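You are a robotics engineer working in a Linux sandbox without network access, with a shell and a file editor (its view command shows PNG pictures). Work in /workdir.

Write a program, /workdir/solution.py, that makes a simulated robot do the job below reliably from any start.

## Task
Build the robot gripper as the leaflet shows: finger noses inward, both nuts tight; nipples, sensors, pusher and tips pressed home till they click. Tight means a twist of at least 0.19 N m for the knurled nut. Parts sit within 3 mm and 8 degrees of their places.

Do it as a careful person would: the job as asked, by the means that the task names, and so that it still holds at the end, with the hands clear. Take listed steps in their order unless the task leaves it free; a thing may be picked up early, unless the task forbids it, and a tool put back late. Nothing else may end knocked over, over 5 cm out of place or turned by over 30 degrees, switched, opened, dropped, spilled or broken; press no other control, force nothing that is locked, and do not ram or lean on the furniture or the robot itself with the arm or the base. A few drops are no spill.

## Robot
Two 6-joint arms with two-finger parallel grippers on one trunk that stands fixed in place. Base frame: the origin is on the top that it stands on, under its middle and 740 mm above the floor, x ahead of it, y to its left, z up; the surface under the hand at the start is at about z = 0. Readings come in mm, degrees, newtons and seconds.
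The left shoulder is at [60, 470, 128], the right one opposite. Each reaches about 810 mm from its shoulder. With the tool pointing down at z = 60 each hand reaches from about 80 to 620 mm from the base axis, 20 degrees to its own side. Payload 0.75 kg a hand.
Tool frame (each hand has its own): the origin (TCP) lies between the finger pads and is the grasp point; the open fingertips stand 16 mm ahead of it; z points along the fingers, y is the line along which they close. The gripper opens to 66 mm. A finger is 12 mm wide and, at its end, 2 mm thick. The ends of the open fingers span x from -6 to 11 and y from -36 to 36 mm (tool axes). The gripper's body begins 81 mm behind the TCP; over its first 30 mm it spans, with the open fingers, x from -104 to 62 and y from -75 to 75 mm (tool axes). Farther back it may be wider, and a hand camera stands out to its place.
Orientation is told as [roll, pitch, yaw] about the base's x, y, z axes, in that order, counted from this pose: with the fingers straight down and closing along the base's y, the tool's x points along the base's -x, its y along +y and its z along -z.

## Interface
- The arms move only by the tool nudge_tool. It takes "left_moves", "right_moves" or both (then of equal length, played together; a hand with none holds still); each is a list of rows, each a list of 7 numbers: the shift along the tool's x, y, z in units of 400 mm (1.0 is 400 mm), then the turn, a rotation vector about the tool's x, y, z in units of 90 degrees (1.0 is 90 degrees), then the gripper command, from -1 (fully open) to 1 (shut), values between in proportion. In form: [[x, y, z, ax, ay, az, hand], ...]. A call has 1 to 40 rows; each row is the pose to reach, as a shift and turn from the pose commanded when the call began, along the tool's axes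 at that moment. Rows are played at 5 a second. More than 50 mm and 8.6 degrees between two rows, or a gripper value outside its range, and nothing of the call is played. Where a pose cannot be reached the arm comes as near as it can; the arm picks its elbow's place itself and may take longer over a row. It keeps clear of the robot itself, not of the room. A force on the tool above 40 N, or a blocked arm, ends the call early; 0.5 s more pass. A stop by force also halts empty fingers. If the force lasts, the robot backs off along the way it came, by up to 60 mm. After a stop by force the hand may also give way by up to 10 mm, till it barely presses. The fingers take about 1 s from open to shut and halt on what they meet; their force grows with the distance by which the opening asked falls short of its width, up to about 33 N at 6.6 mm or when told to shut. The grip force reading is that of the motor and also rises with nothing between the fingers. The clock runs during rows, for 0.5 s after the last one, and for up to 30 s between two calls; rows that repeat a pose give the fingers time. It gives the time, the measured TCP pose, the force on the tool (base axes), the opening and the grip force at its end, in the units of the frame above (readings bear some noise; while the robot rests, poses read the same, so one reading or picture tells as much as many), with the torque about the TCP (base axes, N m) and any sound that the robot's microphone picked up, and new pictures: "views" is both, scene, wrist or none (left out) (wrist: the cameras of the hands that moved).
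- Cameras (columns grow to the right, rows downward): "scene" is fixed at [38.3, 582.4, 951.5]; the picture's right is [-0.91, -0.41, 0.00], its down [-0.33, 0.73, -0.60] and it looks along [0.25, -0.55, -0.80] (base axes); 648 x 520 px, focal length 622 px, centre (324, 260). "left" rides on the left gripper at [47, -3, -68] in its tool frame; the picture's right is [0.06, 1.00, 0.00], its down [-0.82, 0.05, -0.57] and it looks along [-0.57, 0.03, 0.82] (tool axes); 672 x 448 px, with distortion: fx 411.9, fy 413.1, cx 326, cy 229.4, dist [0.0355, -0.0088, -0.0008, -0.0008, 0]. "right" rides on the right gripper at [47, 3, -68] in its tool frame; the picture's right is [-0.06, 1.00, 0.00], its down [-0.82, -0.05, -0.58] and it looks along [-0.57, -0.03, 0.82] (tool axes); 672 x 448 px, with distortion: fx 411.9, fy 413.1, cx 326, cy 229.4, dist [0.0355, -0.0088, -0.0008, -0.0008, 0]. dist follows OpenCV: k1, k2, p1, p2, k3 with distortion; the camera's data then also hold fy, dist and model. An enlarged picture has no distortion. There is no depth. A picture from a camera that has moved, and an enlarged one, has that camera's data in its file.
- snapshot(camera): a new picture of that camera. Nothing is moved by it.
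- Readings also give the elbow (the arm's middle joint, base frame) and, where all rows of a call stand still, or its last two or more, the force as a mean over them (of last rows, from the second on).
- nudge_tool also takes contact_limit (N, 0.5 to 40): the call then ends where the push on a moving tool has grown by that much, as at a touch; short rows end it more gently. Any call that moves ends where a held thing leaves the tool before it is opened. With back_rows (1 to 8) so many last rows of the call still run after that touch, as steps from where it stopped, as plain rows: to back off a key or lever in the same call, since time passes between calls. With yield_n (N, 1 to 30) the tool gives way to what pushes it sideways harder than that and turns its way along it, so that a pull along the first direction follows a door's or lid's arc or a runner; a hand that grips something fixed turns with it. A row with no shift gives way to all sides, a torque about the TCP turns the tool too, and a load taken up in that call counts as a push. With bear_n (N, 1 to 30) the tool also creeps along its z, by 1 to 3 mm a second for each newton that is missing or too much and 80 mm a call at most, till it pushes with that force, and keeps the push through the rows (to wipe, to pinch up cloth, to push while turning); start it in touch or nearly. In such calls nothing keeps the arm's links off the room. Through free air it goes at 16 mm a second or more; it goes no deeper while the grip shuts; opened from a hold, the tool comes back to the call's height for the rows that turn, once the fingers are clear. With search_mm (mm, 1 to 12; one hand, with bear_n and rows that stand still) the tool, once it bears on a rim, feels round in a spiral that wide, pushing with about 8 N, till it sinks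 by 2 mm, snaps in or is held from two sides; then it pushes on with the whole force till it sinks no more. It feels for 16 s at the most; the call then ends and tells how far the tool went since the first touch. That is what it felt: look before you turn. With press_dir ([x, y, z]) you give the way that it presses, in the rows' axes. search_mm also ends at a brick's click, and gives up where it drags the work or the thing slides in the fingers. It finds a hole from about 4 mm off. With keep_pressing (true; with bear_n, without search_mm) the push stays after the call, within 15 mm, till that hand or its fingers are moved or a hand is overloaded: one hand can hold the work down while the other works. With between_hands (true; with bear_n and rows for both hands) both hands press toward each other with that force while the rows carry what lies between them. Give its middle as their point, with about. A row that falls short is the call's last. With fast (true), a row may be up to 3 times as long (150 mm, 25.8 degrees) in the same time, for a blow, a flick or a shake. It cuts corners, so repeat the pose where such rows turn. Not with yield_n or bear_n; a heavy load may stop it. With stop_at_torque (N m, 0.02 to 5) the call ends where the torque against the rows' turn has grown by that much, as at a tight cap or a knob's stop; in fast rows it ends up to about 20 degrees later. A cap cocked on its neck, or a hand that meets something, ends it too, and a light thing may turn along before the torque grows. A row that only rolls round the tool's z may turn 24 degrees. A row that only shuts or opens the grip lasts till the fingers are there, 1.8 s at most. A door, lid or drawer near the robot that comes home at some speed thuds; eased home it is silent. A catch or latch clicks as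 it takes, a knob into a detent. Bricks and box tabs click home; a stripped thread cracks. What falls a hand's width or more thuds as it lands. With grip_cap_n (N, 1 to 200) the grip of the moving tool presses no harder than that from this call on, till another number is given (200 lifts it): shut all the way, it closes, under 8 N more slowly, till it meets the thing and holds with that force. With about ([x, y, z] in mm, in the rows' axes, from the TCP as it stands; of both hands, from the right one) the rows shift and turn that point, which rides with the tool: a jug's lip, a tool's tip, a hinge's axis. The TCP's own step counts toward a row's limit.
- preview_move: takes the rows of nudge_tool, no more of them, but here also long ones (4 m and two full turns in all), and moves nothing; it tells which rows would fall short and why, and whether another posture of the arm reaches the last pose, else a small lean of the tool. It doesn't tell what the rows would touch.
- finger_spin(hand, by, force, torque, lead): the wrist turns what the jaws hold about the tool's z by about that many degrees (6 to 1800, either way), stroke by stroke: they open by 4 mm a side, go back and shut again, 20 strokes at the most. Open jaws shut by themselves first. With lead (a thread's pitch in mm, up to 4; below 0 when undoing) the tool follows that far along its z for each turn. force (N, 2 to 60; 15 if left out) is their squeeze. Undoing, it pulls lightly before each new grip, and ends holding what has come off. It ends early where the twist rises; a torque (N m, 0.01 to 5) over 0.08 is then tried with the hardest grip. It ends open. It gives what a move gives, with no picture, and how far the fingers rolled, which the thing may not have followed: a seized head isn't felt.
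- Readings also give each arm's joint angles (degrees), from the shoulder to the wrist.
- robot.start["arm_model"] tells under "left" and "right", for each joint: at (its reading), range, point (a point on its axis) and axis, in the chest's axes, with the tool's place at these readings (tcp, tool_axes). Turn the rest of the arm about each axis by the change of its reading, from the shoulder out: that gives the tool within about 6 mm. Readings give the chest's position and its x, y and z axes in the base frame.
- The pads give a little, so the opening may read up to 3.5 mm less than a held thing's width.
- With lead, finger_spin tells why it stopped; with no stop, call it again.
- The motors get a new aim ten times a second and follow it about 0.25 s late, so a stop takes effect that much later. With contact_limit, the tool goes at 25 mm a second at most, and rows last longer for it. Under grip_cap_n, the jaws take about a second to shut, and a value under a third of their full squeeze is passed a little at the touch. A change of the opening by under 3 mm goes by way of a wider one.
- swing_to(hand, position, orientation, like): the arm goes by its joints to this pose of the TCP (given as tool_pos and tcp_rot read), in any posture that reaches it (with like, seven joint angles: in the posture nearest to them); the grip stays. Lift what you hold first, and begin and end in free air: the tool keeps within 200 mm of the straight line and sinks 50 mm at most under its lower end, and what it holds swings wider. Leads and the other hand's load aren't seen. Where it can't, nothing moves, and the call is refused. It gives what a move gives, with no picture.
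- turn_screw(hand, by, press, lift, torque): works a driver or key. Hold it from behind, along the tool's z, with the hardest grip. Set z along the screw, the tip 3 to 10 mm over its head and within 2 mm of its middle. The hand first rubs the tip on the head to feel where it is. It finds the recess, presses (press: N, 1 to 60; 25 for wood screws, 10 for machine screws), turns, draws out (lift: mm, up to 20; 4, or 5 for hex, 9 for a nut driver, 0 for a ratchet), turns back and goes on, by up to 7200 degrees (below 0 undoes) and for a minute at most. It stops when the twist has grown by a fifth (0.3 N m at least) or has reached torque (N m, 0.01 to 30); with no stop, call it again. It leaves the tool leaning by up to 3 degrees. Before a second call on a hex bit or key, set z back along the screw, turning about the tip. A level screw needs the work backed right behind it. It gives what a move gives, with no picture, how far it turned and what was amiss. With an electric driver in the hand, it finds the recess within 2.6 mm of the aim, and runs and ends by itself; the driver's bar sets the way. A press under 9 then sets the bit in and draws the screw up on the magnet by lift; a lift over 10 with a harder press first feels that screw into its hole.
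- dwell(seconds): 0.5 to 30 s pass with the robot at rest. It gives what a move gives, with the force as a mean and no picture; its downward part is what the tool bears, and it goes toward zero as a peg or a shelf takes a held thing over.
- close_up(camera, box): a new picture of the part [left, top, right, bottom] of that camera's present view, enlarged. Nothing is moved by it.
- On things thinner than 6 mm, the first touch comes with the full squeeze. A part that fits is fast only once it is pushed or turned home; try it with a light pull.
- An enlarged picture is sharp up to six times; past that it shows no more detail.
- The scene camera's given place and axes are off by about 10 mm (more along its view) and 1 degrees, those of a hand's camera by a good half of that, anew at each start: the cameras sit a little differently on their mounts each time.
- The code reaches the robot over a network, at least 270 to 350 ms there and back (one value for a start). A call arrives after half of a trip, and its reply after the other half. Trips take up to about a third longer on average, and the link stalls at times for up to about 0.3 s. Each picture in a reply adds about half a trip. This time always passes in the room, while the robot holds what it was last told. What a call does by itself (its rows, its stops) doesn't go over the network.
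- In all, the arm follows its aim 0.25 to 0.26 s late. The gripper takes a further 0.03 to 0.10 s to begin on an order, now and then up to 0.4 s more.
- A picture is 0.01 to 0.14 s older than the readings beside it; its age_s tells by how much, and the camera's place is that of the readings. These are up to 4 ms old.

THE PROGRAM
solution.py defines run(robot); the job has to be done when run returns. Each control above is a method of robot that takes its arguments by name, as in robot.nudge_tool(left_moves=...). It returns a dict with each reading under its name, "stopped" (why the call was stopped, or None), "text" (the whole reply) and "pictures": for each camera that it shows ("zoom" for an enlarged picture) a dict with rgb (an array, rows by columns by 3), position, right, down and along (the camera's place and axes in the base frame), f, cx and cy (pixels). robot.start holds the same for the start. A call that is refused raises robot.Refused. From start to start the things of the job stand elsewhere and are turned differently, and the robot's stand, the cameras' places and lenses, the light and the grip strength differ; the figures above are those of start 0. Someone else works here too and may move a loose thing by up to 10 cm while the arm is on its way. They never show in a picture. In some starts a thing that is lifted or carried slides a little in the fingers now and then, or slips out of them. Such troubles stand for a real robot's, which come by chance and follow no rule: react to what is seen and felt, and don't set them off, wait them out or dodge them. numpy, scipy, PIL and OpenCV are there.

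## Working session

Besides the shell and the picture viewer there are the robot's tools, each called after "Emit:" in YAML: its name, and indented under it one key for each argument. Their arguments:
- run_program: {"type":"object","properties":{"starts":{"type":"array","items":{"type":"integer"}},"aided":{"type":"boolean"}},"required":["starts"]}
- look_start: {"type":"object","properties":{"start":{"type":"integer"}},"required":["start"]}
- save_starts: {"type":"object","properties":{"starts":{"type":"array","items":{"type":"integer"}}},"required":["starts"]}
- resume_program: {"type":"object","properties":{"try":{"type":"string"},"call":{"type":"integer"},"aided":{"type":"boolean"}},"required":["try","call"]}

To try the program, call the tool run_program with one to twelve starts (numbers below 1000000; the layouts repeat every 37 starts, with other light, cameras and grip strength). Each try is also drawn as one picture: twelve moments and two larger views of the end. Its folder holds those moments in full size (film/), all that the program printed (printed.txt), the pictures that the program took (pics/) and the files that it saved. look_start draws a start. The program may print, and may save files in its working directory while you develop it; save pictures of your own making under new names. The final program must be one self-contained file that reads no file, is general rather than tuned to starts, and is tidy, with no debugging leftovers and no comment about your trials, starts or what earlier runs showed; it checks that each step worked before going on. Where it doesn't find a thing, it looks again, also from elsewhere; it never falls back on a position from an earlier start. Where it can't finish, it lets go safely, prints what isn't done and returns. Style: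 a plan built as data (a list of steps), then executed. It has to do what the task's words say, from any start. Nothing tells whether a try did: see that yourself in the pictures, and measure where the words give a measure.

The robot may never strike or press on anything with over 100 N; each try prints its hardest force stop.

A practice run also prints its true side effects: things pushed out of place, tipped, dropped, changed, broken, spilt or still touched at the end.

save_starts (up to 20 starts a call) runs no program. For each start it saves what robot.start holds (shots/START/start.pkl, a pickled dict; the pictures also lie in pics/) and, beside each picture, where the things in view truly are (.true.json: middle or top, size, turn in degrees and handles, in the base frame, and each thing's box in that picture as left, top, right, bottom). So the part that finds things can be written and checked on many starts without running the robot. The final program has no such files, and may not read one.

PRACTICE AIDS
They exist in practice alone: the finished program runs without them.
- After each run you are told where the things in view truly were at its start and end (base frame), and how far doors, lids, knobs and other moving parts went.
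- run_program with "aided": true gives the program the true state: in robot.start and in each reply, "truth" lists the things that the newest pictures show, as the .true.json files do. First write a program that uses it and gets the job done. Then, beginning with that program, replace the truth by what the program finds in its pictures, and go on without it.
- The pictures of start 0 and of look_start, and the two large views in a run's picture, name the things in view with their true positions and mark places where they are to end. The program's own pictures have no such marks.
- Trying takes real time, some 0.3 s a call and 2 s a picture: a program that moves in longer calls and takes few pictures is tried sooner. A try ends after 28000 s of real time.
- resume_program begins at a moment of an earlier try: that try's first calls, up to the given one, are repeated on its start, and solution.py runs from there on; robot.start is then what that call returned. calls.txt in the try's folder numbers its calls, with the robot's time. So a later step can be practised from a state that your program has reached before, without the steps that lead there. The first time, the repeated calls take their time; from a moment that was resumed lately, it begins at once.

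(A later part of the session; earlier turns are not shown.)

Emit:
run_program:
  starts: [56,74,3723,75,77,79,81,83,85,87]
  aided: true

```text
start 56: the program ran to its end; ended at 1605 s after 993 calls; force stops 0; side effects: none; picture: runs/064_start56/film.png
truly, at the start (base frame, mm): gripper flange middle [248.0, 95.0, 37.0], turned -92.0 degrees; dowel pin middle [326.0, 224.0, 15.0], turned -102.0 degrees; dowel pin middle [416.0, -255.0, 15.0], turned 9.0 degrees; orange cushion ring middle [83.0, -94.0, 5.0], turned 15.0 degrees; yellow housing middle [98.0, 306.0, 12.0], turned 40.0 degrees; piston middle [93.0, -16.0, 24.0], turned -175.0 degrees; blue guide plate middle [263.0, 294.0, 7.0], turned 103.0 degrees; jaw slide middle [133.0, 97.0, 18.0], turned 3.0 degrees; jaw slide middle [345.0, -87.0, 18.0], turned -169.0 degrees; black cover plate middle [366.0, 341.0, 5.0], turned -96.0 degrees; gripper finger middle [121.0, 167.0, 24.0], turned 166.0 degrees; gripper finger middle [292.0, -55.0, 24.0], turned -79.0 degrees; brass hose nipple middle [249.0, -226.0, 17.0], turned 12.0 degrees; brass hose nipple middle [340.0, -282.0, 17.0], turned 103.0 degrees; green sensor middle [332.0, 168.0, 18.0], turned -4.0 degrees; green sensor middle [169.0, 158.0, 18.0], turned 165.0 degrees
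truly, at the end (base frame, mm): gripper flange middle [243.0, 104.0, 37.0], turned -92.0 degrees; yellow housing middle [265.0, 104.0, 26.0], turned 88.0 degrees; blue guide plate middle [264.0, 103.0, 45.0], turned 88.0 degrees; jaw slide middle [263.0, 70.0, 60.0], turned -92.0 degrees; black cover plate middle [264.0, 103.0, 56.0], turned -92.0 degrees; gripper finger middle [266.0, 132.0, 86.0], turned -92.0 degrees; gripper finger middle [263.0, 75.0, 86.0], turned 89.0 degrees; brass hose nipple middle [212.0, 126.0, 21.0], turned -92.0 degrees; brass hose nipple middle [210.0, 84.0, 21.0], turned 147.0 degrees; green sensor middle [209.0, 42.0, 22.0], turned -5.0 degrees; green sensor middle [213.0, 168.0, 22.0], turned 146.0 degrees; knurled nut middle [263.0, 29.0, 70.0], turned 74.0 degrees; knurled nut middle [267.0, 177.0, 70.0], turned -137.0 degrees; white pusher middle [265.0, 104.0, 72.0], turned 53.0 degrees; red finger tip middle [265.0, 124.0, 112.0], turned 175.0 degrees; red finger tip middle [263.0, 82.0, 112.0], turned 168.0 degrees
tighten nut: twist of 0.34 N m
tighten nut: twist of 0.32 N m
mount finger: the part slipped out of the fingers

start 74: the program ran to its end; ended at 1058 s after 478 calls; force stops 0; side effects: none; picture: runs/064_start74/film.png
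truly, at the start (base frame, mm): gripper flange middle [291.0, -17.0, 37.0], turned -85.0 degrees; dowel pin middle [92.0, -277.0, 15.0], turned 12.0 degrees; dowel pin middle [209.0, -358.0, 15.0], turned -7.0 degrees; orange cushion ring middle [195.0, 31.0, 5.0], turned -171.0 degrees; yellow housing middle [135.0, 272.0, 12.0], turned -56.0 degrees; piston middle [160.0, -273.0, 24.0], turned -125.0 degrees; blue guide plate middle [211.0, 133.0, 7.0], turned 179.0 degrees; jaw slide middle [388.0, -42.0, 18.0], turned 88.0 degrees; jaw slide middle [347.0, -255.0, 18.0], turned 56.0 degrees; black cover plate middle [407.0, 275.0, 5.0], turned 91.0 degrees; gripper finger middle [405.0, -142.0, 24.0], turned -8.0 degrees; gripper finger middle [346.0, -335.0, 24.0], turned -47.0 degrees; brass hose nipple middle [394.0, -422.0, 17.0], turned -169.0 degrees; brass hose nipple middle [388.0, 28.0, 17.0], turned 100.0 degrees; green sensor middle [323.0, -199.0, 18.0], turned -150.0 degrees; green sensor middle [281.0, -395.0, 18.0], turned -42.0 degrees
truly, at the end (base frame, mm): gripper flange middle [297.0, -9.0, 37.0], turned -82.0 degrees; orange cushion ring middle [318.0, -6.0, 19.0], turned -107.0 degrees; yellow housing middle [314.0, -7.0, 77.0], turned -78.0 degrees; piston middle [160.0, -273.0, 24.0], turned -125.0 degrees; blue guide plate middle [211.0, 133.0, 7.0], turned 179.0 degrees; jaw slide middle [388.0, -42.0, 18.0], turned 88.0 degrees; jaw slide middle [347.0, -255.0, 18.0], turned 56.0 degrees; black cover plate middle [407.0, 275.0, 5.0], turned 91.0 degrees; gripper finger middle [405.0, -142.0, 24.0], turned -8.0 degrees; gripper finger middle [346.0, -335.0, 24.0], turned -47.0 degrees; brass hose nipple middle [268.0, -34.0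, 21.0], turned -142.0 degrees; brass hose nipple middle [262.0, 7.0, 21.0], turned 98.0 degrees; green sensor middle [256.0, 49.0, 22.0], turned -122.0 degrees; green sensor middle [274.0, -76.0, 22.0], turned -17.0 degrees; knurled nut middle [386.0, -483.0, 9.0], turned 92.0 degrees; knurled nut middle [213.0, -436.0, 9.0], turned -51.0 degrees
mount housing: the part slipped out of the fingers
mount housing: no housing is there to be taken
mount housing: no housing is there to be taken
mount housing: the flange is not to be seen
mount housing: no housing is there to be taken

start 3723: the program ran to its end; ended at 1176 s after 650 calls; force stops 0; side effects: none; picture: runs/064_start3723/film.png
truly, at the start (base frame, mm): gripper flange middle [351.0, -86.0, 37.0], turned 171.0 degrees; dowel pin middle [262.0, 29.0, 15.0], turned -4.0 degrees; dowel pin middle [433.0, -452.0, 15.0], turned 120.0 degrees; orange cushion ring middle [384.0, -192.0, 5.0], turned 149.0 degrees; yellow housing middle [161.0, 171.0, 12.0], turned -177.0 degrees; piston middle [106.0, -148.0, 24.0], turned 147.0 degrees; blue guide plate middle [312.0, 276.0, 7.0], turned 97.0 degrees; jaw slide middle [446.0, -220.0, 18.0], turned -126.0 degrees; jaw slide middle [12.0, -295.0, 18.0], turned -80.0 degrees; black cover plate middle [393.0, 172.0, 5.0], turned -94.0 degrees; gripper finger middle [284.0, 90.0, 24.0], turned 42.0 degrees; gripper finger middle [349.0, -280.0, 24.0], turned -113.0 degrees; brass hose nipple middle [156.0, -239.0, 17.0], turned -175.0 degrees; brass hose nipple middle [219.0, -53.0, 17.0], turned 26.0 degrees; green sensor middle [257.0, -415.0, 18.0], turned 36.0 degrees; green sensor middle [213.0, -126.0, 18.0], turned -135.0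 degrees
truly, at the end (base frame, mm): gripper flange middle [350.0, -87.0, 37.0], turned 171.0 degrees; yellow housing middle [346.0, -109.0, 26.0], turned -9.0 degrees; blue guide plate middle [346.0, -108.0, 45.0], turned -9.0 degrees; jaw slide middle [378.0, -113.0, 60.0], turned 171.0 degrees; jaw slide middle [314.0, -103.0, 60.0], turned 171.0 degrees; black cover plate middle [346.0, -109.0, 57.0], turned 171.0 degrees; gripper finger middle [284.0, 90.0, 24.0], turned 42.0 degrees; gripper finger middle [349.0, -280.0, 24.0], turned -113.0 degrees; brass hose nipple middle [334.0, -52.0, 21.0], turned 171.0 degrees; brass hose nipple middle [376.0, -58.0, 21.0], turned 112.0 degrees; green sensor middle [293.0, -46.0, 22.0], turned 89.0 degrees; green sensor middle [417.0, -65.0, 22.0], turned -141.0 degrees; knurled nut middle [396.0, -329.0, 9.0], turned -96.0 degrees; knurled nut middle [419.0, -410.0, 9.0], turned -94.0 degrees; white pusher middle [142.0, -125.0, 8.0], turned -39.0 degrees; red finger tip middle [303.0, 18.0, 10.0], turned 152.0 degrees
mount piston: the piston is not where it was

start 75: the program ran to its end; ended at 1792 s after 914 calls; force stops 0; side effects: none; picture: runs/064_start75/film.png
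truly, at the start (base frame, mm): gripper flange middle [364.0, 141.0, 37.0], turned -81.0 degrees; dowel pin middle [224.0, -345.0, 15.0], turned 19.0 degrees; dowel pin middle [507.0, -287.0, 15.0], turned -9.0 degrees; orange cushion ring middle [468.0, 14.0, 5.0], turned 8.0 degrees; yellow housing middle [181.0, 148.0, 12.0], turned 92.0 degrees; piston middle [149.0, -13.0, 24.0], turned -124.0 degrees; blue guide plate middle [399.0, 382.0, 7.0], turned 85.0 degrees; jaw slide middle [449.0, -67.0, 18.0], turned -15.0 degrees; jaw slide middle [309.0, 7.0, 18.0], turned 31.0 degrees; black cover plate middle [233.0, 342.0, 5.0], turned -163.0 degrees; gripper finger middle [339.0, -202.0, 24.0], turned 5.0 degrees; gripper finger middle [468.0, 160.0, 24.0], turned -161.0 degrees; brass hose nipple middle [580.0, -210.0, 17.0], turned -66.0 degrees; brass hose nipple middle [186.0, -143.0, 17.0], turned -65.0 degrees; green sensor middle [554.0, -116.0, 18.0], turned -51.0 degrees; green sensor middle [255.0, 102.0, 18.0], turned 158.0 degrees
truly, at the end (base frame, mm): gripper flange middle [357.0, 148.0, 37.0], turned -82.0 degrees; yellow housing middle [377.0, 151.0, 26.0], turned 98.0 degrees; blue guide plate middle [378.0, 151.0, 45.0], turned 98.0 degrees; jaw slide middle [382.0, 118.0, 60.0], turned 97.0 degrees; black cover plate middle [378.0, 151.0, 56.0], turned 98.0 degrees; gripper finger middle [382.0, 123.0, 86.0], turned 97.0 degrees; gripper finger middle [373.0, 180.0, 86.0], turned -83.0 degrees; brass hose nipple middle [328.0, 122.0, 21.0], turned -22.0 degrees; brass hose nipple middle [322.0, 164.0, 21.0], turned -83.0 degrees; green sensor middle [334.0, 81.0, 22.0], turned -26.0 degrees; green sensor middle [316.0, 205.0, 22.0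], turned -167.0 degrees; knurled nut middle [389.0, 77.0, 70.0], turned 56.0 degrees; knurled nut middle [368.0, 224.0, 70.0], turned -138.0 degrees; white pusher middle [378.0, 152.0, 72.0], turned -20.0 degrees; red finger tip middle [381.0, 130.0, 113.0], turned 30.0 degrees; red finger tip middle [374.0, 172.0, 112.0], turned 174.0 degrees
tighten nut: twist of 0.34 N m
tighten nut: twist of 0.29 N m

start 77: the program ran to its end; ended at 1842 s after 918 calls; force stops 0; side effects: none; picture: runs/064_start77/film.png
truly, at the start (base frame, mm): gripper flange middle [338.0, 98.0, 37.0], turned -101.0 degrees; dowel pin middle [560.0, -278.0, 15.0], turned 158.0 degrees; orange cushion ring middle [313.0, -296.0, 5.0], turned 159.0 degrees; yellow housing middle [92.0, 256.0, 12.0], turned 169.0 degrees; piston middle [382.0, -138.0, 24.0], turned 13.0 degrees; blue guide plate middle [289.0, 323.0, 7.0], turned 86.0 degrees; jaw slide middle [240.0, 87.0, 18.0], turned 80.0 degrees; jaw slide middle [464.0, -176.0, 18.0], turned 101.0 degrees; black cover plate middle [426.0, 364.0, 5.0], turned -99.0 degrees; gripper finger middle [275.0, -212.0, 24.0], turned -148.0 degrees; gripper finger middle [445.0, 131.0, 24.0], turned -149.0 degrees; brass hose nipple middle [163.0, 44.0, 17.0], turned -178.0 degrees; brass hose nipple middle [462.0, 203.0, 17.0], turned -16.0 degrees; green sensor middle [146.0, -268.0, 18.0], turned -71.0 degrees; green sensor middle [506.0, -202.0, 18.0], turned -112.0 degrees; knurled nut middle [192.0, -236.0, 9.0], turned 10.0 degrees
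truly, at the end (base frame, mm): gripper flange middle [331.0, 105.0, 37.0], turned -100.0 degrees; yellow housing middle [353.0, 101.0, 26.0], turned 80.0 degrees; piston middle [353.0, 101.0, 48.0], turned 79.0 degrees; blue guide plate middle [352.0, 102.0, 45.0], turned 80.0 degrees; jaw slide middle [357.0, 134.0, 60.0], turned 80.0 degrees; black cover plate middle [352.0, 101.0, 56.0], turned -100.0 degrees; gripper finger middle [348.0, 75.0, 86.0], turned 80.0 degrees; gripper finger middle [356.0, 129.0, 86.0], turned -100.0 degrees; brass hose nipple middle [303.0, 131.0, 21.0], turned -160.0 degrees; brass hose nipple middle [296.0, 89.0, 21.0], turned -40.0 degrees; green sensor middle [288.0, 48.0, 22.0], turned -68.0 degrees; green sensor middle [310.0, 172.0, 22.0], turned 16.0 degrees; knurled nut middle [340.0, 28.0, 70.0], turned 64.0 degrees; knurled nut middle [365.0, 174.0, 70.0], turned 51.0 degrees; white pusher middle [353.0, 101.0, 72.0], turned 24.0 degrees; red finger tip middle [355.0, 122.0, 112.0], turned -77.0 degrees
mount piston: the piston is not where it was
tighten nut: twist of 0.33 N m
tighten nut: twist of 0.28 N m

start 79: the program ran to its end; ended at 1525 s after 802 calls; force stops 0; side effects: none; picture: runs/064_start79/film.png
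truly, at the start (base frame, mm): gripper flange middle [195.0, 63.0, 37.0], turned 137.0 degrees; dowel pin middle [412.0, -204.0, 15.0], turned 148.0 degrees; dowel pin middle [367.0, 124.0, 15.0], turned -136.0 degrees; orange cushion ring middle [352.0, -282.0, 5.0], turned 155.0 degrees; yellow housing middle [21.0, 262.0, 12.0], turned 154.0 degrees; piston middle [400.0, -118.0, 24.0], turned -25.0 degrees; blue guide plate middle [237.0, 270.0, 7.0], turned -104.0 degrees; jaw slide middle [409.0, -266.0, 18.0], turned -61.0 degrees; jaw slide middle [300.0, -259.0, 18.0], turned -68.0 degrees; black cover plate middle [397.0, 380.0, 5.0], turned -75.0 degrees; gripper finger middle [143.0, -87.0, 24.0], turned -139.0 degrees; gripper finger middle [372.0, -10.0, 24.0], turned -58.0 degrees; brass hose nipple middle [429.0, -345.0, 17.0], turned -19.0 degrees; green sensor middle [358.0, 50.0, 18.0], turned 93.0 degrees; knurled nut middle [225.0, -312.0, 9.0], turned -89.0 degrees; knurled nut middle [75.0, -153.0, 9.0], turned -23.0 degrees
truly, at the end (base frame, mm): gripper flange middle [192.0, 59.0, 37.0], turned 129.0 degrees; yellow housing middle [176.0, 45.0, 26.0], turned 129.0 degrees; blue guide plate middle [175.0, 46.0, 45.0], turned -51.0 degrees; black cover plate middle [176.0, 45.0, 56.0], turned -51.0 degrees; gripper finger middle [194.0, 24.0, 86.0], turned 129.0 degrees; gripper finger middle [157.0, 69.0, 86.0], turned -51.0 degrees; brass hose nipple middle [204.0, 96.0, 21.0], turned -51.0 degrees; brass hose nipple middle [231.0, 63.0, 21.0], turned -171.0 degrees; green sensor middle [177.0, 129.0, 22.0], turned 168.0 degrees; green sensor middle [257.0, 31.0, 22.0], turned 64.0 degrees; knurled nut middle [129.0, 103.0, 70.0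], turned 159.0 degrees; knurled nut middle [222.0, -12.0, 70.0], turned -28.0 degrees; red finger tip middle [162.0, 63.0, 112.0], turned 40.0 degrees; red finger tip middle [189.0, 30.0, 112.0], turned 0.0 degrees; pin holder middle [240.0, -145.0, 8.0], turned -90.0 degrees
mount slide: the slide is not where it was
tighten nut: twist of 0.38 N m
tighten nut: twist of 0.40 N m

start 81: the program ran to its end; ended at 1432 s after 763 calls; force stops 0; side effects: none; picture: runs/064_start81/film.png
truly, at the start (base frame, mm): gripper flange middle [202.0, -85.0, 37.0], turned 124.0 degrees; dowel pin middle [376.0, -20.0, 15.0], turned 171.0 degrees; dowel pin middle [90.0, -359.0, 15.0], turned -82.0 degrees; orange cushion ring middle [279.0, -484.0, 5.0], turned 140.0 degrees; yellow housing middle [138.0, 212.0, 12.0], turned 152.0 degrees; piston middle [432.0, -411.0, 24.0], turned 85.0 degrees; blue guide plate middle [311.0, 157.0, 7.0], turned -100.0 degrees; jaw slide middle [121.0, -241.0, 18.0], turned 88.0 degrees; jaw slide middle [393.0, -86.0, 18.0], turned 168.0 degrees; black cover plate middle [427.0, 123.0, 5.0], turned 62.0 degrees; gripper finger middle [331.0, -71.0, 24.0], turned -100.0 degrees; gripper finger middle [371.0, -311.0, 24.0], turned 22.0 degrees; brass hose nipple middle [627.0, -318.0, 17.0], turned -88.0 degrees; brass hose nipple middle [347.0, -442.0, 17.0], turned 100.0 degrees; green sensor middle [458.0, -307.0, 18.0], turned -49.0 degrees; green sensor middle [237.0, -459.0, 18.0], turned 178.0 degrees
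truly, at the end (base frame, mm): gripper flange middle [198.0, -92.0, 37.0], turned 122.0 degrees; yellow housing middle [179.0, -103.0, 26.0], turned 122.0 degrees; piston middle [179.0, -103.0, 48.0], turned 142.0 degrees; blue guide plate middle [179.0, -103.0, 45.0], turned -58.0 degrees; jaw slide middle [197.0, -130.0, 60.0], turned 122.0 degrees; jaw slide middle [161.0, -75.0, 60.0], turned 121.0 degrees; black cover plate middle [179.0, -102.0, 56.0], turned 122.0 degrees; gripper finger middle [194.0, -126.0, 86.0], turned 121.0 degrees; gripper finger middle [163.0, -79.0, 86.0], turned -59.0 degrees; brass hose nipple middle [213.0, -57.0, 21.0], turned 62.0 degrees; brass hose nipple middle [236.0, -92.0, 21.0], turned -121.0 degrees; green sensor middle [258.0, -128.0, 22.0], turned -43.0 degrees; green sensor middle [191.0, -21.0, 22.0], turned -125.0 degrees; knurled nut middle [140.0, -41.0, 70.0], turned 47.0 degrees; knurled nut middle [218.0, -166.0, 70.0], turned 131.0 degrees; white pusher middle [179.0, -103.0, 72.0], turned -89.0 degrees
tighten nut: twist of 0.36 N m
mount nut: the nut is not where it was
tighten nut: twist of 0.36 N m

start 83: the program ran to its end; ended at 1561 s after 914 calls; force stops 0; side effects: none; picture: runs/064_start83/film.png
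truly, at the start (base frame, mm): gripper flange middle [246.0, 50.0, 37.0], turned -2.0 degrees; dowel pin middle [477.0, -157.0, 15.0], turned 27.0 degrees; dowel pin middle [321.0, -203.0, 15.0], turned 49.0 degrees; orange cushion ring middle [121.0, -249.0, 5.0], turned -57.0 degrees; yellow housing middle [216.0, 361.0, 12.0], turned -118.0 degrees; piston middle [490.0, -291.0, 24.0], turned 111.0 degrees; blue guide plate middle [378.0, 211.0, 7.0], turned 5.0 degrees; jaw slide middle [325.0, -81.0, 18.0], turned -132.0 degrees; jaw slide middle [248.0, -314.0, 18.0], turned -2.0 degrees; black cover plate middle [430.0, 365.0, 5.0], turned 89.0 degrees; gripper finger middle [533.0, -202.0, 24.0], turned -159.0 degrees; gripper finger middle [441.0, 63.0, 24.0], turned -151.0 degrees; brass hose nipple middle [551.0, -321.0, 17.0], turned 18.0 degrees; brass hose nipple middle [168.0, -53.0, 17.0], turned 76.0 degrees; green sensor middle [530.0, -246.0, 18.0], turned -88.0 degrees; green sensor middle [443.0, -172.0, 18.0], turned 177.0 degrees
truly, at the end (base frame, mm): gripper flange middle [244.0, 55.0, 37.0], turned -3.0 degrees; yellow housing middle [246.0, 77.0, 26.0], turned -3.0 degrees; blue guide plate middle [244.0, 76.0, 45.0], turned -3.0 degrees; jaw slide middle [278.0, 75.0, 60.0], turned -3.0 degrees; black cover plate middle [244.0, 77.0, 56.0], turned 177.0 degrees; gripper finger middle [217.0, 79.0, 86.0], turned -3.0 degrees; green sensor middle [179.0, 26.0, 22.0], turned -138.0 degrees; knurled nut middle [171.0, 81.0, 70.0], turned 152.0 degrees; knurled nut middle [319.0, 73.0, 70.0], turned -69.0 degrees; white pusher middle [245.0, 77.0, 72.0], turned -72.0 degrees; red finger tip middle [224.0, 78.0, 112.0], turned -140.0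 degrees; pin holder middle [240.0, -145.0, 8.0], turned -90.0 degrees
mount slide: the part slipped out of the fingers
tighten nut: twist of 0.26 N m
tighten nut: twist of 0.28 N m

start 85: the program ran to its end; ended at 2104 s after 1223 calls; force stops 0; side effects: none; picture: runs/064_start85/film.png
truly, at the start (base frame, mm): gripper flange middle [347.0, 121.0, 37.0], turned -90.0 degrees; dowel pin middle [455.0, -128.0, 15.0], turned -171.0 degrees; dowel pin middle [427.0, -65.0, 15.0], turned -158.0 degrees; orange cushion ring middle [304.0, -250.0, 5.0], turned -43.0 degrees; yellow housing middle [149.0, 255.0, 12.0], turned -117.0 degrees; piston middle [365.0, -195.0, 24.0], turned -180.0 degrees; blue guide plate middle [355.0, 364.0, 7.0], turned -96.0 degrees; jaw slide middle [259.0, -370.0, 18.0], turned 91.0 degrees; black cover plate middle [452.0, 225.0, 5.0], turned -79.0 degrees; gripper finger middle [188.0, -159.0, 24.0], turned -127.0 degrees; gripper finger middle [585.0, -256.0, 24.0], turned 168.0 degrees; brass hose nipple middle [359.0, -295.0, 17.0], turned 122.0 degrees; brass hose nipple middle [104.0, -203.0, 17.0], turned 159.0 degrees; green sensor middle [271.0, 202.0, 18.0], turned 168.0 degrees; green sensor middle [431.0, 29.0, 18.0], turned -98.0 degrees; knurled nut middle [254.0, -268.0, 9.0], turned 15.0 degrees
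truly, at the end (base frame, mm): gripper flange middle [341.0, 127.0, 37.0], turned -90.0 degrees; yellow housing middle [362.0, 127.0, 26.0], turned -90.0 degrees; blue guide plate middle [363.0, 127.0, 45.0], turned -91.0 degrees; black cover plate middle [363.0, 127.0, 56.0], turned -90.0 degrees; gripper finger middle [364.0, 156.0, 86.0], turned -91.0 degrees; gripper finger middle [362.0, 99.0, 86.0], turned 90.0 degrees; brass hose nipple middle [309.0, 106.0, 21.0], turned 151.0 degrees; brass hose nipple middle [309.0, 148.0, 21.0], turned 150.0 degrees; green sensor middle [309.0, 190.0, 22.0], turned 149.0 degrees; green sensor middle [308.0, 64.0, 22.0], turned -103.0 degrees; knurled nut middle [362.0, 52.0, 70.0], turned -80.0 degrees; knurled nut middle [363.0, 200.0, 70.0], turned 20.0 degrees; white pusher middle [362.0, 127.0, 72.0], turned -68.0 degrees; red finger tip middle [364.0, 149.0, 113.0], turned -139.0 degrees; red finger tip middle [362.0, 106.0, 112.0], turned 12.0 degrees; pin holder middle [290.0, -95.0, 8.0], turned -90.0 degrees
tighten nut: twist of 0.35 N m
tighten nut: twist of 0.30 N m

start 87: the program ran to its end; ended at 2080 s after 1056 calls; force stops 0; side effects: none; picture: runs/064_start87/film.png
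truly, at the start (base frame, mm): gripper flange middle [303.0, 87.0, 37.0], turned -101.0 degrees; dowel pin middle [132.0, 115.0, 15.0], turned -56.0 degrees; dowel pin middle [434.0, -179.0, 15.0], turned -89.0 degrees; orange cushion ring middle [242.0, -47.0, 5.0], turned 36.0 degrees; yellow housing middle [273.0, 342.0, 12.0], turned -94.0 degrees; piston middle [327.0, -92.0, 24.0], turned 158.0 degrees; blue guide plate middle [100.0, 231.0, 7.0], turned -76.0 degrees; jaw slide middle [412.0, 41.0, 18.0], turned 134.0 degrees; jaw slide middle [28.0, -104.0, 18.0], turned 69.0 degrees; black cover plate middle [399.0, 278.0, 5.0], turned -138.0 degrees; gripper finger middle [488.0, -212.0, 24.0], turned 85.0 degrees; gripper finger middle [359.0, -249.0, 24.0], turned -85.0 degrees; brass hose nipple middle [137.0, -127.0, 17.0], turned 143.0 degrees; brass hose nipple middle [244.0, -372.0, 17.0], turned 75.0 degrees; green sensor middle [127.0, 62.0, 18.0], turned -161.0 degrees; green sensor middle [454.0, -313.0, 18.0], turned -8.0 degrees
truly, at the end (base frame, mm): gripper flange middle [300.0, 91.0, 37.0], turned -100.0 degrees; yellow housing middle [321.0, 86.0, 26.0], turned -101.0 degrees; blue guide plate middle [321.0, 87.0, 45.0], turned -100.0 degrees; black cover plate middle [321.0, 87.0, 56.0], turned 79.0 degrees; gripper finger middle [316.0, 59.0, 86.0], turned 79.0 degrees; gripper finger middle [326.0, 116.0, 86.0], turned -101.0 degrees; brass hose nipple middle [272.0, 117.0, 21.0], turned -160.0 degrees; brass hose nipple middle [264.0, 76.0, 21.0], turned 141.0 degrees; green sensor middle [280.0, 158.0, 22.0], turned -128.0 degrees; green sensor middle [257.0, 34.0, 22.0], turned -79.0 degrees; knurled nut middle [335.0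, 159.0, 70.0], turned -42.0 degrees; knurled nut middle [308.0, 14.0, 70.0], turned -177.0 degrees; white pusher middle [321.0, 87.0, 72.0], turned -48.0 degrees; red finger tip middle [325.0, 108.0, 112.0], turned -174.0 degrees; red finger tip middle [318.0, 66.0, 113.0], turned 24.0 degrees; pin holder middle [240.0, -145.0, 8.0], turned -90.0 degrees
mount pusher: the pusher is the other way up
mount pusher: the pusher is the other way up
mount pusher: the pusher is the other way up
mount pusher: the pusher is the other way up
mount pusher: the pusher is not where it was
tighten nut: twist of 0.39 N m
tighten nut: twist of 0.32 N m
```

```bash
cd /workdir && for s in 74 3723 87; do echo == $s; cat runs/064_start$s/printed.txt | tail -12; ls runs/064_start$s | head -50 | tr '\n' ' '; echo; tail -25 runs/064_start$s/log.txt | cut -c1-200; done
```

```text
== 74
mount housing: the part slipped out of the fingers
mount housing: no housing is there to be taken
mount housing: no housing is there to be taken
mount housing: the flange is not to be seen
mount housing: no housing is there to be taken
calls.pkl calls.txt e240.pkl e306.pkl e363.pkl e420.pkl e477.pkl film film.png log.txt log2.txt m113.pkl m132.pkl m151.pkl m174.pkl m205.pkl m231.pkl m77.pkl m95.pkl pics printed.txt s102.pkl s121.pkl s140.pkl s159.pkl s182.pkl s213.pkl s240.pkl s306.pkl s363.pkl s420.pkl s63.pkl s84.pkl solution.py 
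=== STEP 9 mount housing try 4 call 363 t 724.6
371 looked round ['housing'] [('flange', array([294., -10.]), 0)]
379 looked round ['housing'] [('flange', array([294., -10.]), 0)]
387 looked round ['housing'] [('flange', array([294., -10.]), 0)]
forget finger [ 398. -143.] [0.29]
forget slide [386. -43.] [0.38 0.33]
396 looked round ['housing', 'slide', 'finger'] [('flange', array([294., -10.]), 0)]
398 TRUTH odd finger [ 405. -142. 24.] yaw -8.0 tilt 0
forget flange [294. -10.] [0.49]
404 looked round ['flange', 'housing'] []
412 looked round ['flange', 'housing'] []
420 looked round ['flange', 'housing'] []
!! 420 the flange is not to be seen [357.92 496.22 234.58] 887.9
=== STEP 9 mount housing try 5 call 420 t 887.9
428 looked round ['flange', 'housing'] []
436 looked round ['flange', 'housing'] []
444 looked round ['flange', 'housing'] []
forget finger [255. 98.] [0.4 0.38 0.38 0.3 ]
forget slide [386. -43.] [0.34 0.38]
453 looked round ['housing', 'slide', 'finger'] [('flange', array([295., -10.]), 0)]
461 looked round ['housing'] [('flange', array([295., -10.]), 0)]
469 looked round ['housing'] [('flange', array([295., -10.]), 0)]
477 looked round ['housing'] [('flange', array([295., -10.]), 0)]
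!! 477 no housing is there to be taken [ 358.66 -496.7 235.21] 1055.7
FAILED [9, 10, 11, 12, 13, 14, 15, 16, 17, 18, 19, 20, 21, 22, 23]
== 3723
mount piston: the piston is not where it was
calls.pkl calls.txt e272.pkl film film.png log.txt log2.txt m111.pkl m130.pkl m161.pkl m180.pkl m201.pkl m257.pkl m291.pkl m330.pkl m351.pkl m382.pkl m420.pkl m74.pkl m93.pkl pics printed.txt s100.pkl s119.pkl s138.pkl s169.pkl s190.pkl s211.pkl s243.pkl s269.pkl s272.pkl s300.pkl s316.pkl s340.pkl s359.pkl s390.pkl s406.pkl s429.pkl s447.pkl s464.pkl s479.pkl s494.pkl s509.pkl s524.pkl s539.pkl s554.pkl s569.pkl s584.pkl s599.pkl s614.pkl 
611 r on table miss [-0.4 -1.9 -0.9] [-0.5 0.3 -0.1] F [-1.6, -1.1, 4.3] open 16.8
613 r open pos [ 135.1 -115.8 24.2] F [-0.4, 0.7, 0.5] open 33.6
614 seen pusher 0.48 0.46 108 [-5.4 0.09 -0.03 0. 0. -8.25]
=== STEP 15 mount pusher try 13 call 614 t 1114.2
## 614 pusher 26 [ 133. -125.] right [ 134. -120.] cost 5.2 lean 0 joints [ 78. 12. 116. -0. 52. 11.] [ 78. 13. 115. -0. 52. 3.]
617 seen pusher 0.62 0.57 111 [ 0.23 0.2 0.1 -0. 0. -5.05]
619 r at part miss [-0.1 -1.4 -2.4] [-0.4 0.2 -0.2] F [-0.8, -1.3, 2.0] open 32.5
622 r at part miss [-0.5 -0.3 -1.4] [ 0. 0.1 -0.1] F [0.8, 1.3, 3.5] open 32.5
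623 r shut miss [-0. -0.7 -1.7] [-0. -0.2 -0.3] F [1.0, 0.5, 4.7] open 16.8
624 held 0.59 80 [ 0.19 -0.12 -0.07 0.33 1.62 0. ]
627 held 0.51 83 [ 0.12 0.16 -0.21 0.41 0.2 0. ]
629 r on table miss [-0. 0.9 -0.5] [-0.1 0.1 0.2] F [-0.1, 1.1, 6.8] open 16.8
631 r open pos [ 134.3 -117.7 21.7] F [-0.2, -2.4, -1.2] open 33.6
632 seen pusher 0.63 0.61 108 [ 1.12 0.03 0.18 -0. 0.01 1.33]
=== STEP 15 mount pusher try 14 call 632 t 1145.1
## 632 pusher 26 [ 134. -119.] right [ 134. -120.] cost 5.2 lean 0 joints [ 78. 13. 115. -0. 52. 2.] [ 78. 13. 115. -0. 52. 3.]
635 seen pusher 0.67 0.63 112 [ -0.16 0.32 0.21 0.01 -0. -14.95]
637 r at part miss [ 0. -0.3 0.8] [-0.3 0.4 -0.1] F [0.9, 0.8, 2.4] open 31.6
638 r shut miss [-0. -0.1 0.3] [-0. 0.4 -0.2] F [0.3, 2.0, 5.5] open 15.7
639 held 0.55 74 [ 0.67 -0.06 -0.06 0.05 1.04 0. ] SLID 0.7 85 [ 3.61 -0.07 -0.93 -0.35 -10.23 0.18]
642 held 0.67 86 [ 0.04 -0.11 -0.03 0.08 -0.51 -0.03]
644 r on table miss [ 0.5 0.4 -0.2] [ 0.1 -0.1 -0.1] F [1.1, 1.0, 2.8] open 15.7
646 r open pos [ 136.1 -117.2 25. ] F [0.4, -3.0, -2.0] open 32.8
647 seen pusher 0.48 0.43 109 [-3.96 -0.67 -0.01 -0. -0. 13.5 ]
FAILED [15, 16, 17, 18, 19, 20, 21, 22, 23]
== 87
mount pusher: the pusher is the other way up
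mount pusher: the pusher is the other way up
mount pusher: the pusher is the other way up
mount pusher: the pusher is the other way up
mount pusher: the pusher is not where it was
tighten nut: twist of 0.39 N m
tighten nut: twist of 0.32 N m
calls.pkl calls.txt e434.pkl e474.pkl e522.pkl e567.pkl e628.pkl film film.png log.txt log2.txt m1021.pkl m1043.pkl m129.pkl m165.pkl m184.pkl m203.pkl m223.pkl m246.pkl m290.pkl m311.pkl m333.pkl m399.pkl m421.pkl m663.pkl m699.pkl m73.pkl m820.pkl m95.pkl m964.pkl m985.pkl pics printed.txt s1009.pkl s102.pkl s1031.pkl s117.pkl s137.pkl s153.pkl s173.pkl s192.pkl s211.pkl s232.pkl s258.pkl s278.pkl s298.pkl s322.pkl s341.pkl s407.pkl s430.pkl 
1053 TRUTH odd pin [329. 128. 18.] yaw -81.0 tilt 0
1053 TRUTH odd nipple [272. 117. 21.] yaw -160.0 tilt 0
1053 TRUTH odd nipple [264. 76. 21.] yaw 141.0 tilt 0
FINAL
TRUE flange [ 74. -22. -25.1] 0 0.0 flange [300.0, 91.0, 37.0] -100.0
TRUE flange [-74. -22. -25.1] 0 0.0 flange [300.0, 91.0, 37.0] -100.0
TRUE sensor [0.5 0.7 0. ] 0 -28.0 flange [300.0, 91.0, 37.0] -100.0
TRUE sensor [ 0.6 -0.4 0. ] 0 21.0 flange [300.0, 91.0, 37.0] -100.0
TRUE nipple [ 0.3 -0.1 0.5] 0 -60.0 flange [300.0, 91.0, 37.0] -100.0
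TRUE nipple [ 0. -0.8 0.5] 0 -119.0 flange [300.0, 91.0, 37.0] -100.0
TRUE ring [0.1 0.4 0. ] 0 11.0 flange [300.0, 91.0, 37.0] -100.0
TRUE pin [0.5 0.1 0. ] 0 19.0 flange [300.0, 91.0, 37.0] -100.0
TRUE pin [-83.5 0.1 0. ] 0 19.0 flange [300.0, 91.0, 37.0] -100.0
TRUE housing [ 1.3 -0.5 0. ] 0 -1.0 flange [300.0, 91.0, 37.0] -100.0
TRUE piston [ 0.3 -0.6 -0.1] 0 -42.0 flange [300.0, 91.0, 37.0] -100.0
TRUE guide [ 0.3 -0.6 0. ] 0 0.0 flange [300.0, 91.0, 37.0] -100.0
TRUE slide [-0.2 -0.4 0. ] 0 179.0 flange [300.0, 91.0, 37.0] -100.0
TRUE slide [-0.2 -1. 0. ] 0 179.0 flange [300.0, 91.0, 37.0] -100.0
TRUE cover [ 0.3 -0.6 -0.4] 0 179.0 flange [300.0, 91.0, 37.0] -100.0
TRUE nut [ 1. 0.7 -6. ] 0 58.0 flange [300.0, 91.0, 37.0] -100.0
TRUE nut [1. 0.7 0. ] 0 58.0 flange [300.0, 91.0, 37.0] -100.0
TRUE nut [-147. 0.7 -6. ] 0 58.0 flange [300.0, 91.0, 37.0] -100.0
TRUE nut [-147. 0.7 0. ] 0 58.0 flange [300.0, 91.0, 37.0] -100.0
TRUE finger [-0.5 -0.7 0. ] 0 -1.0 flange [300.0, 91.0, 37.0] -100.0
TRUE finger [ 0.1 -0.7 0. ] 0 179.0 flange [300.0, 91.0, 37.0] -100.0
```

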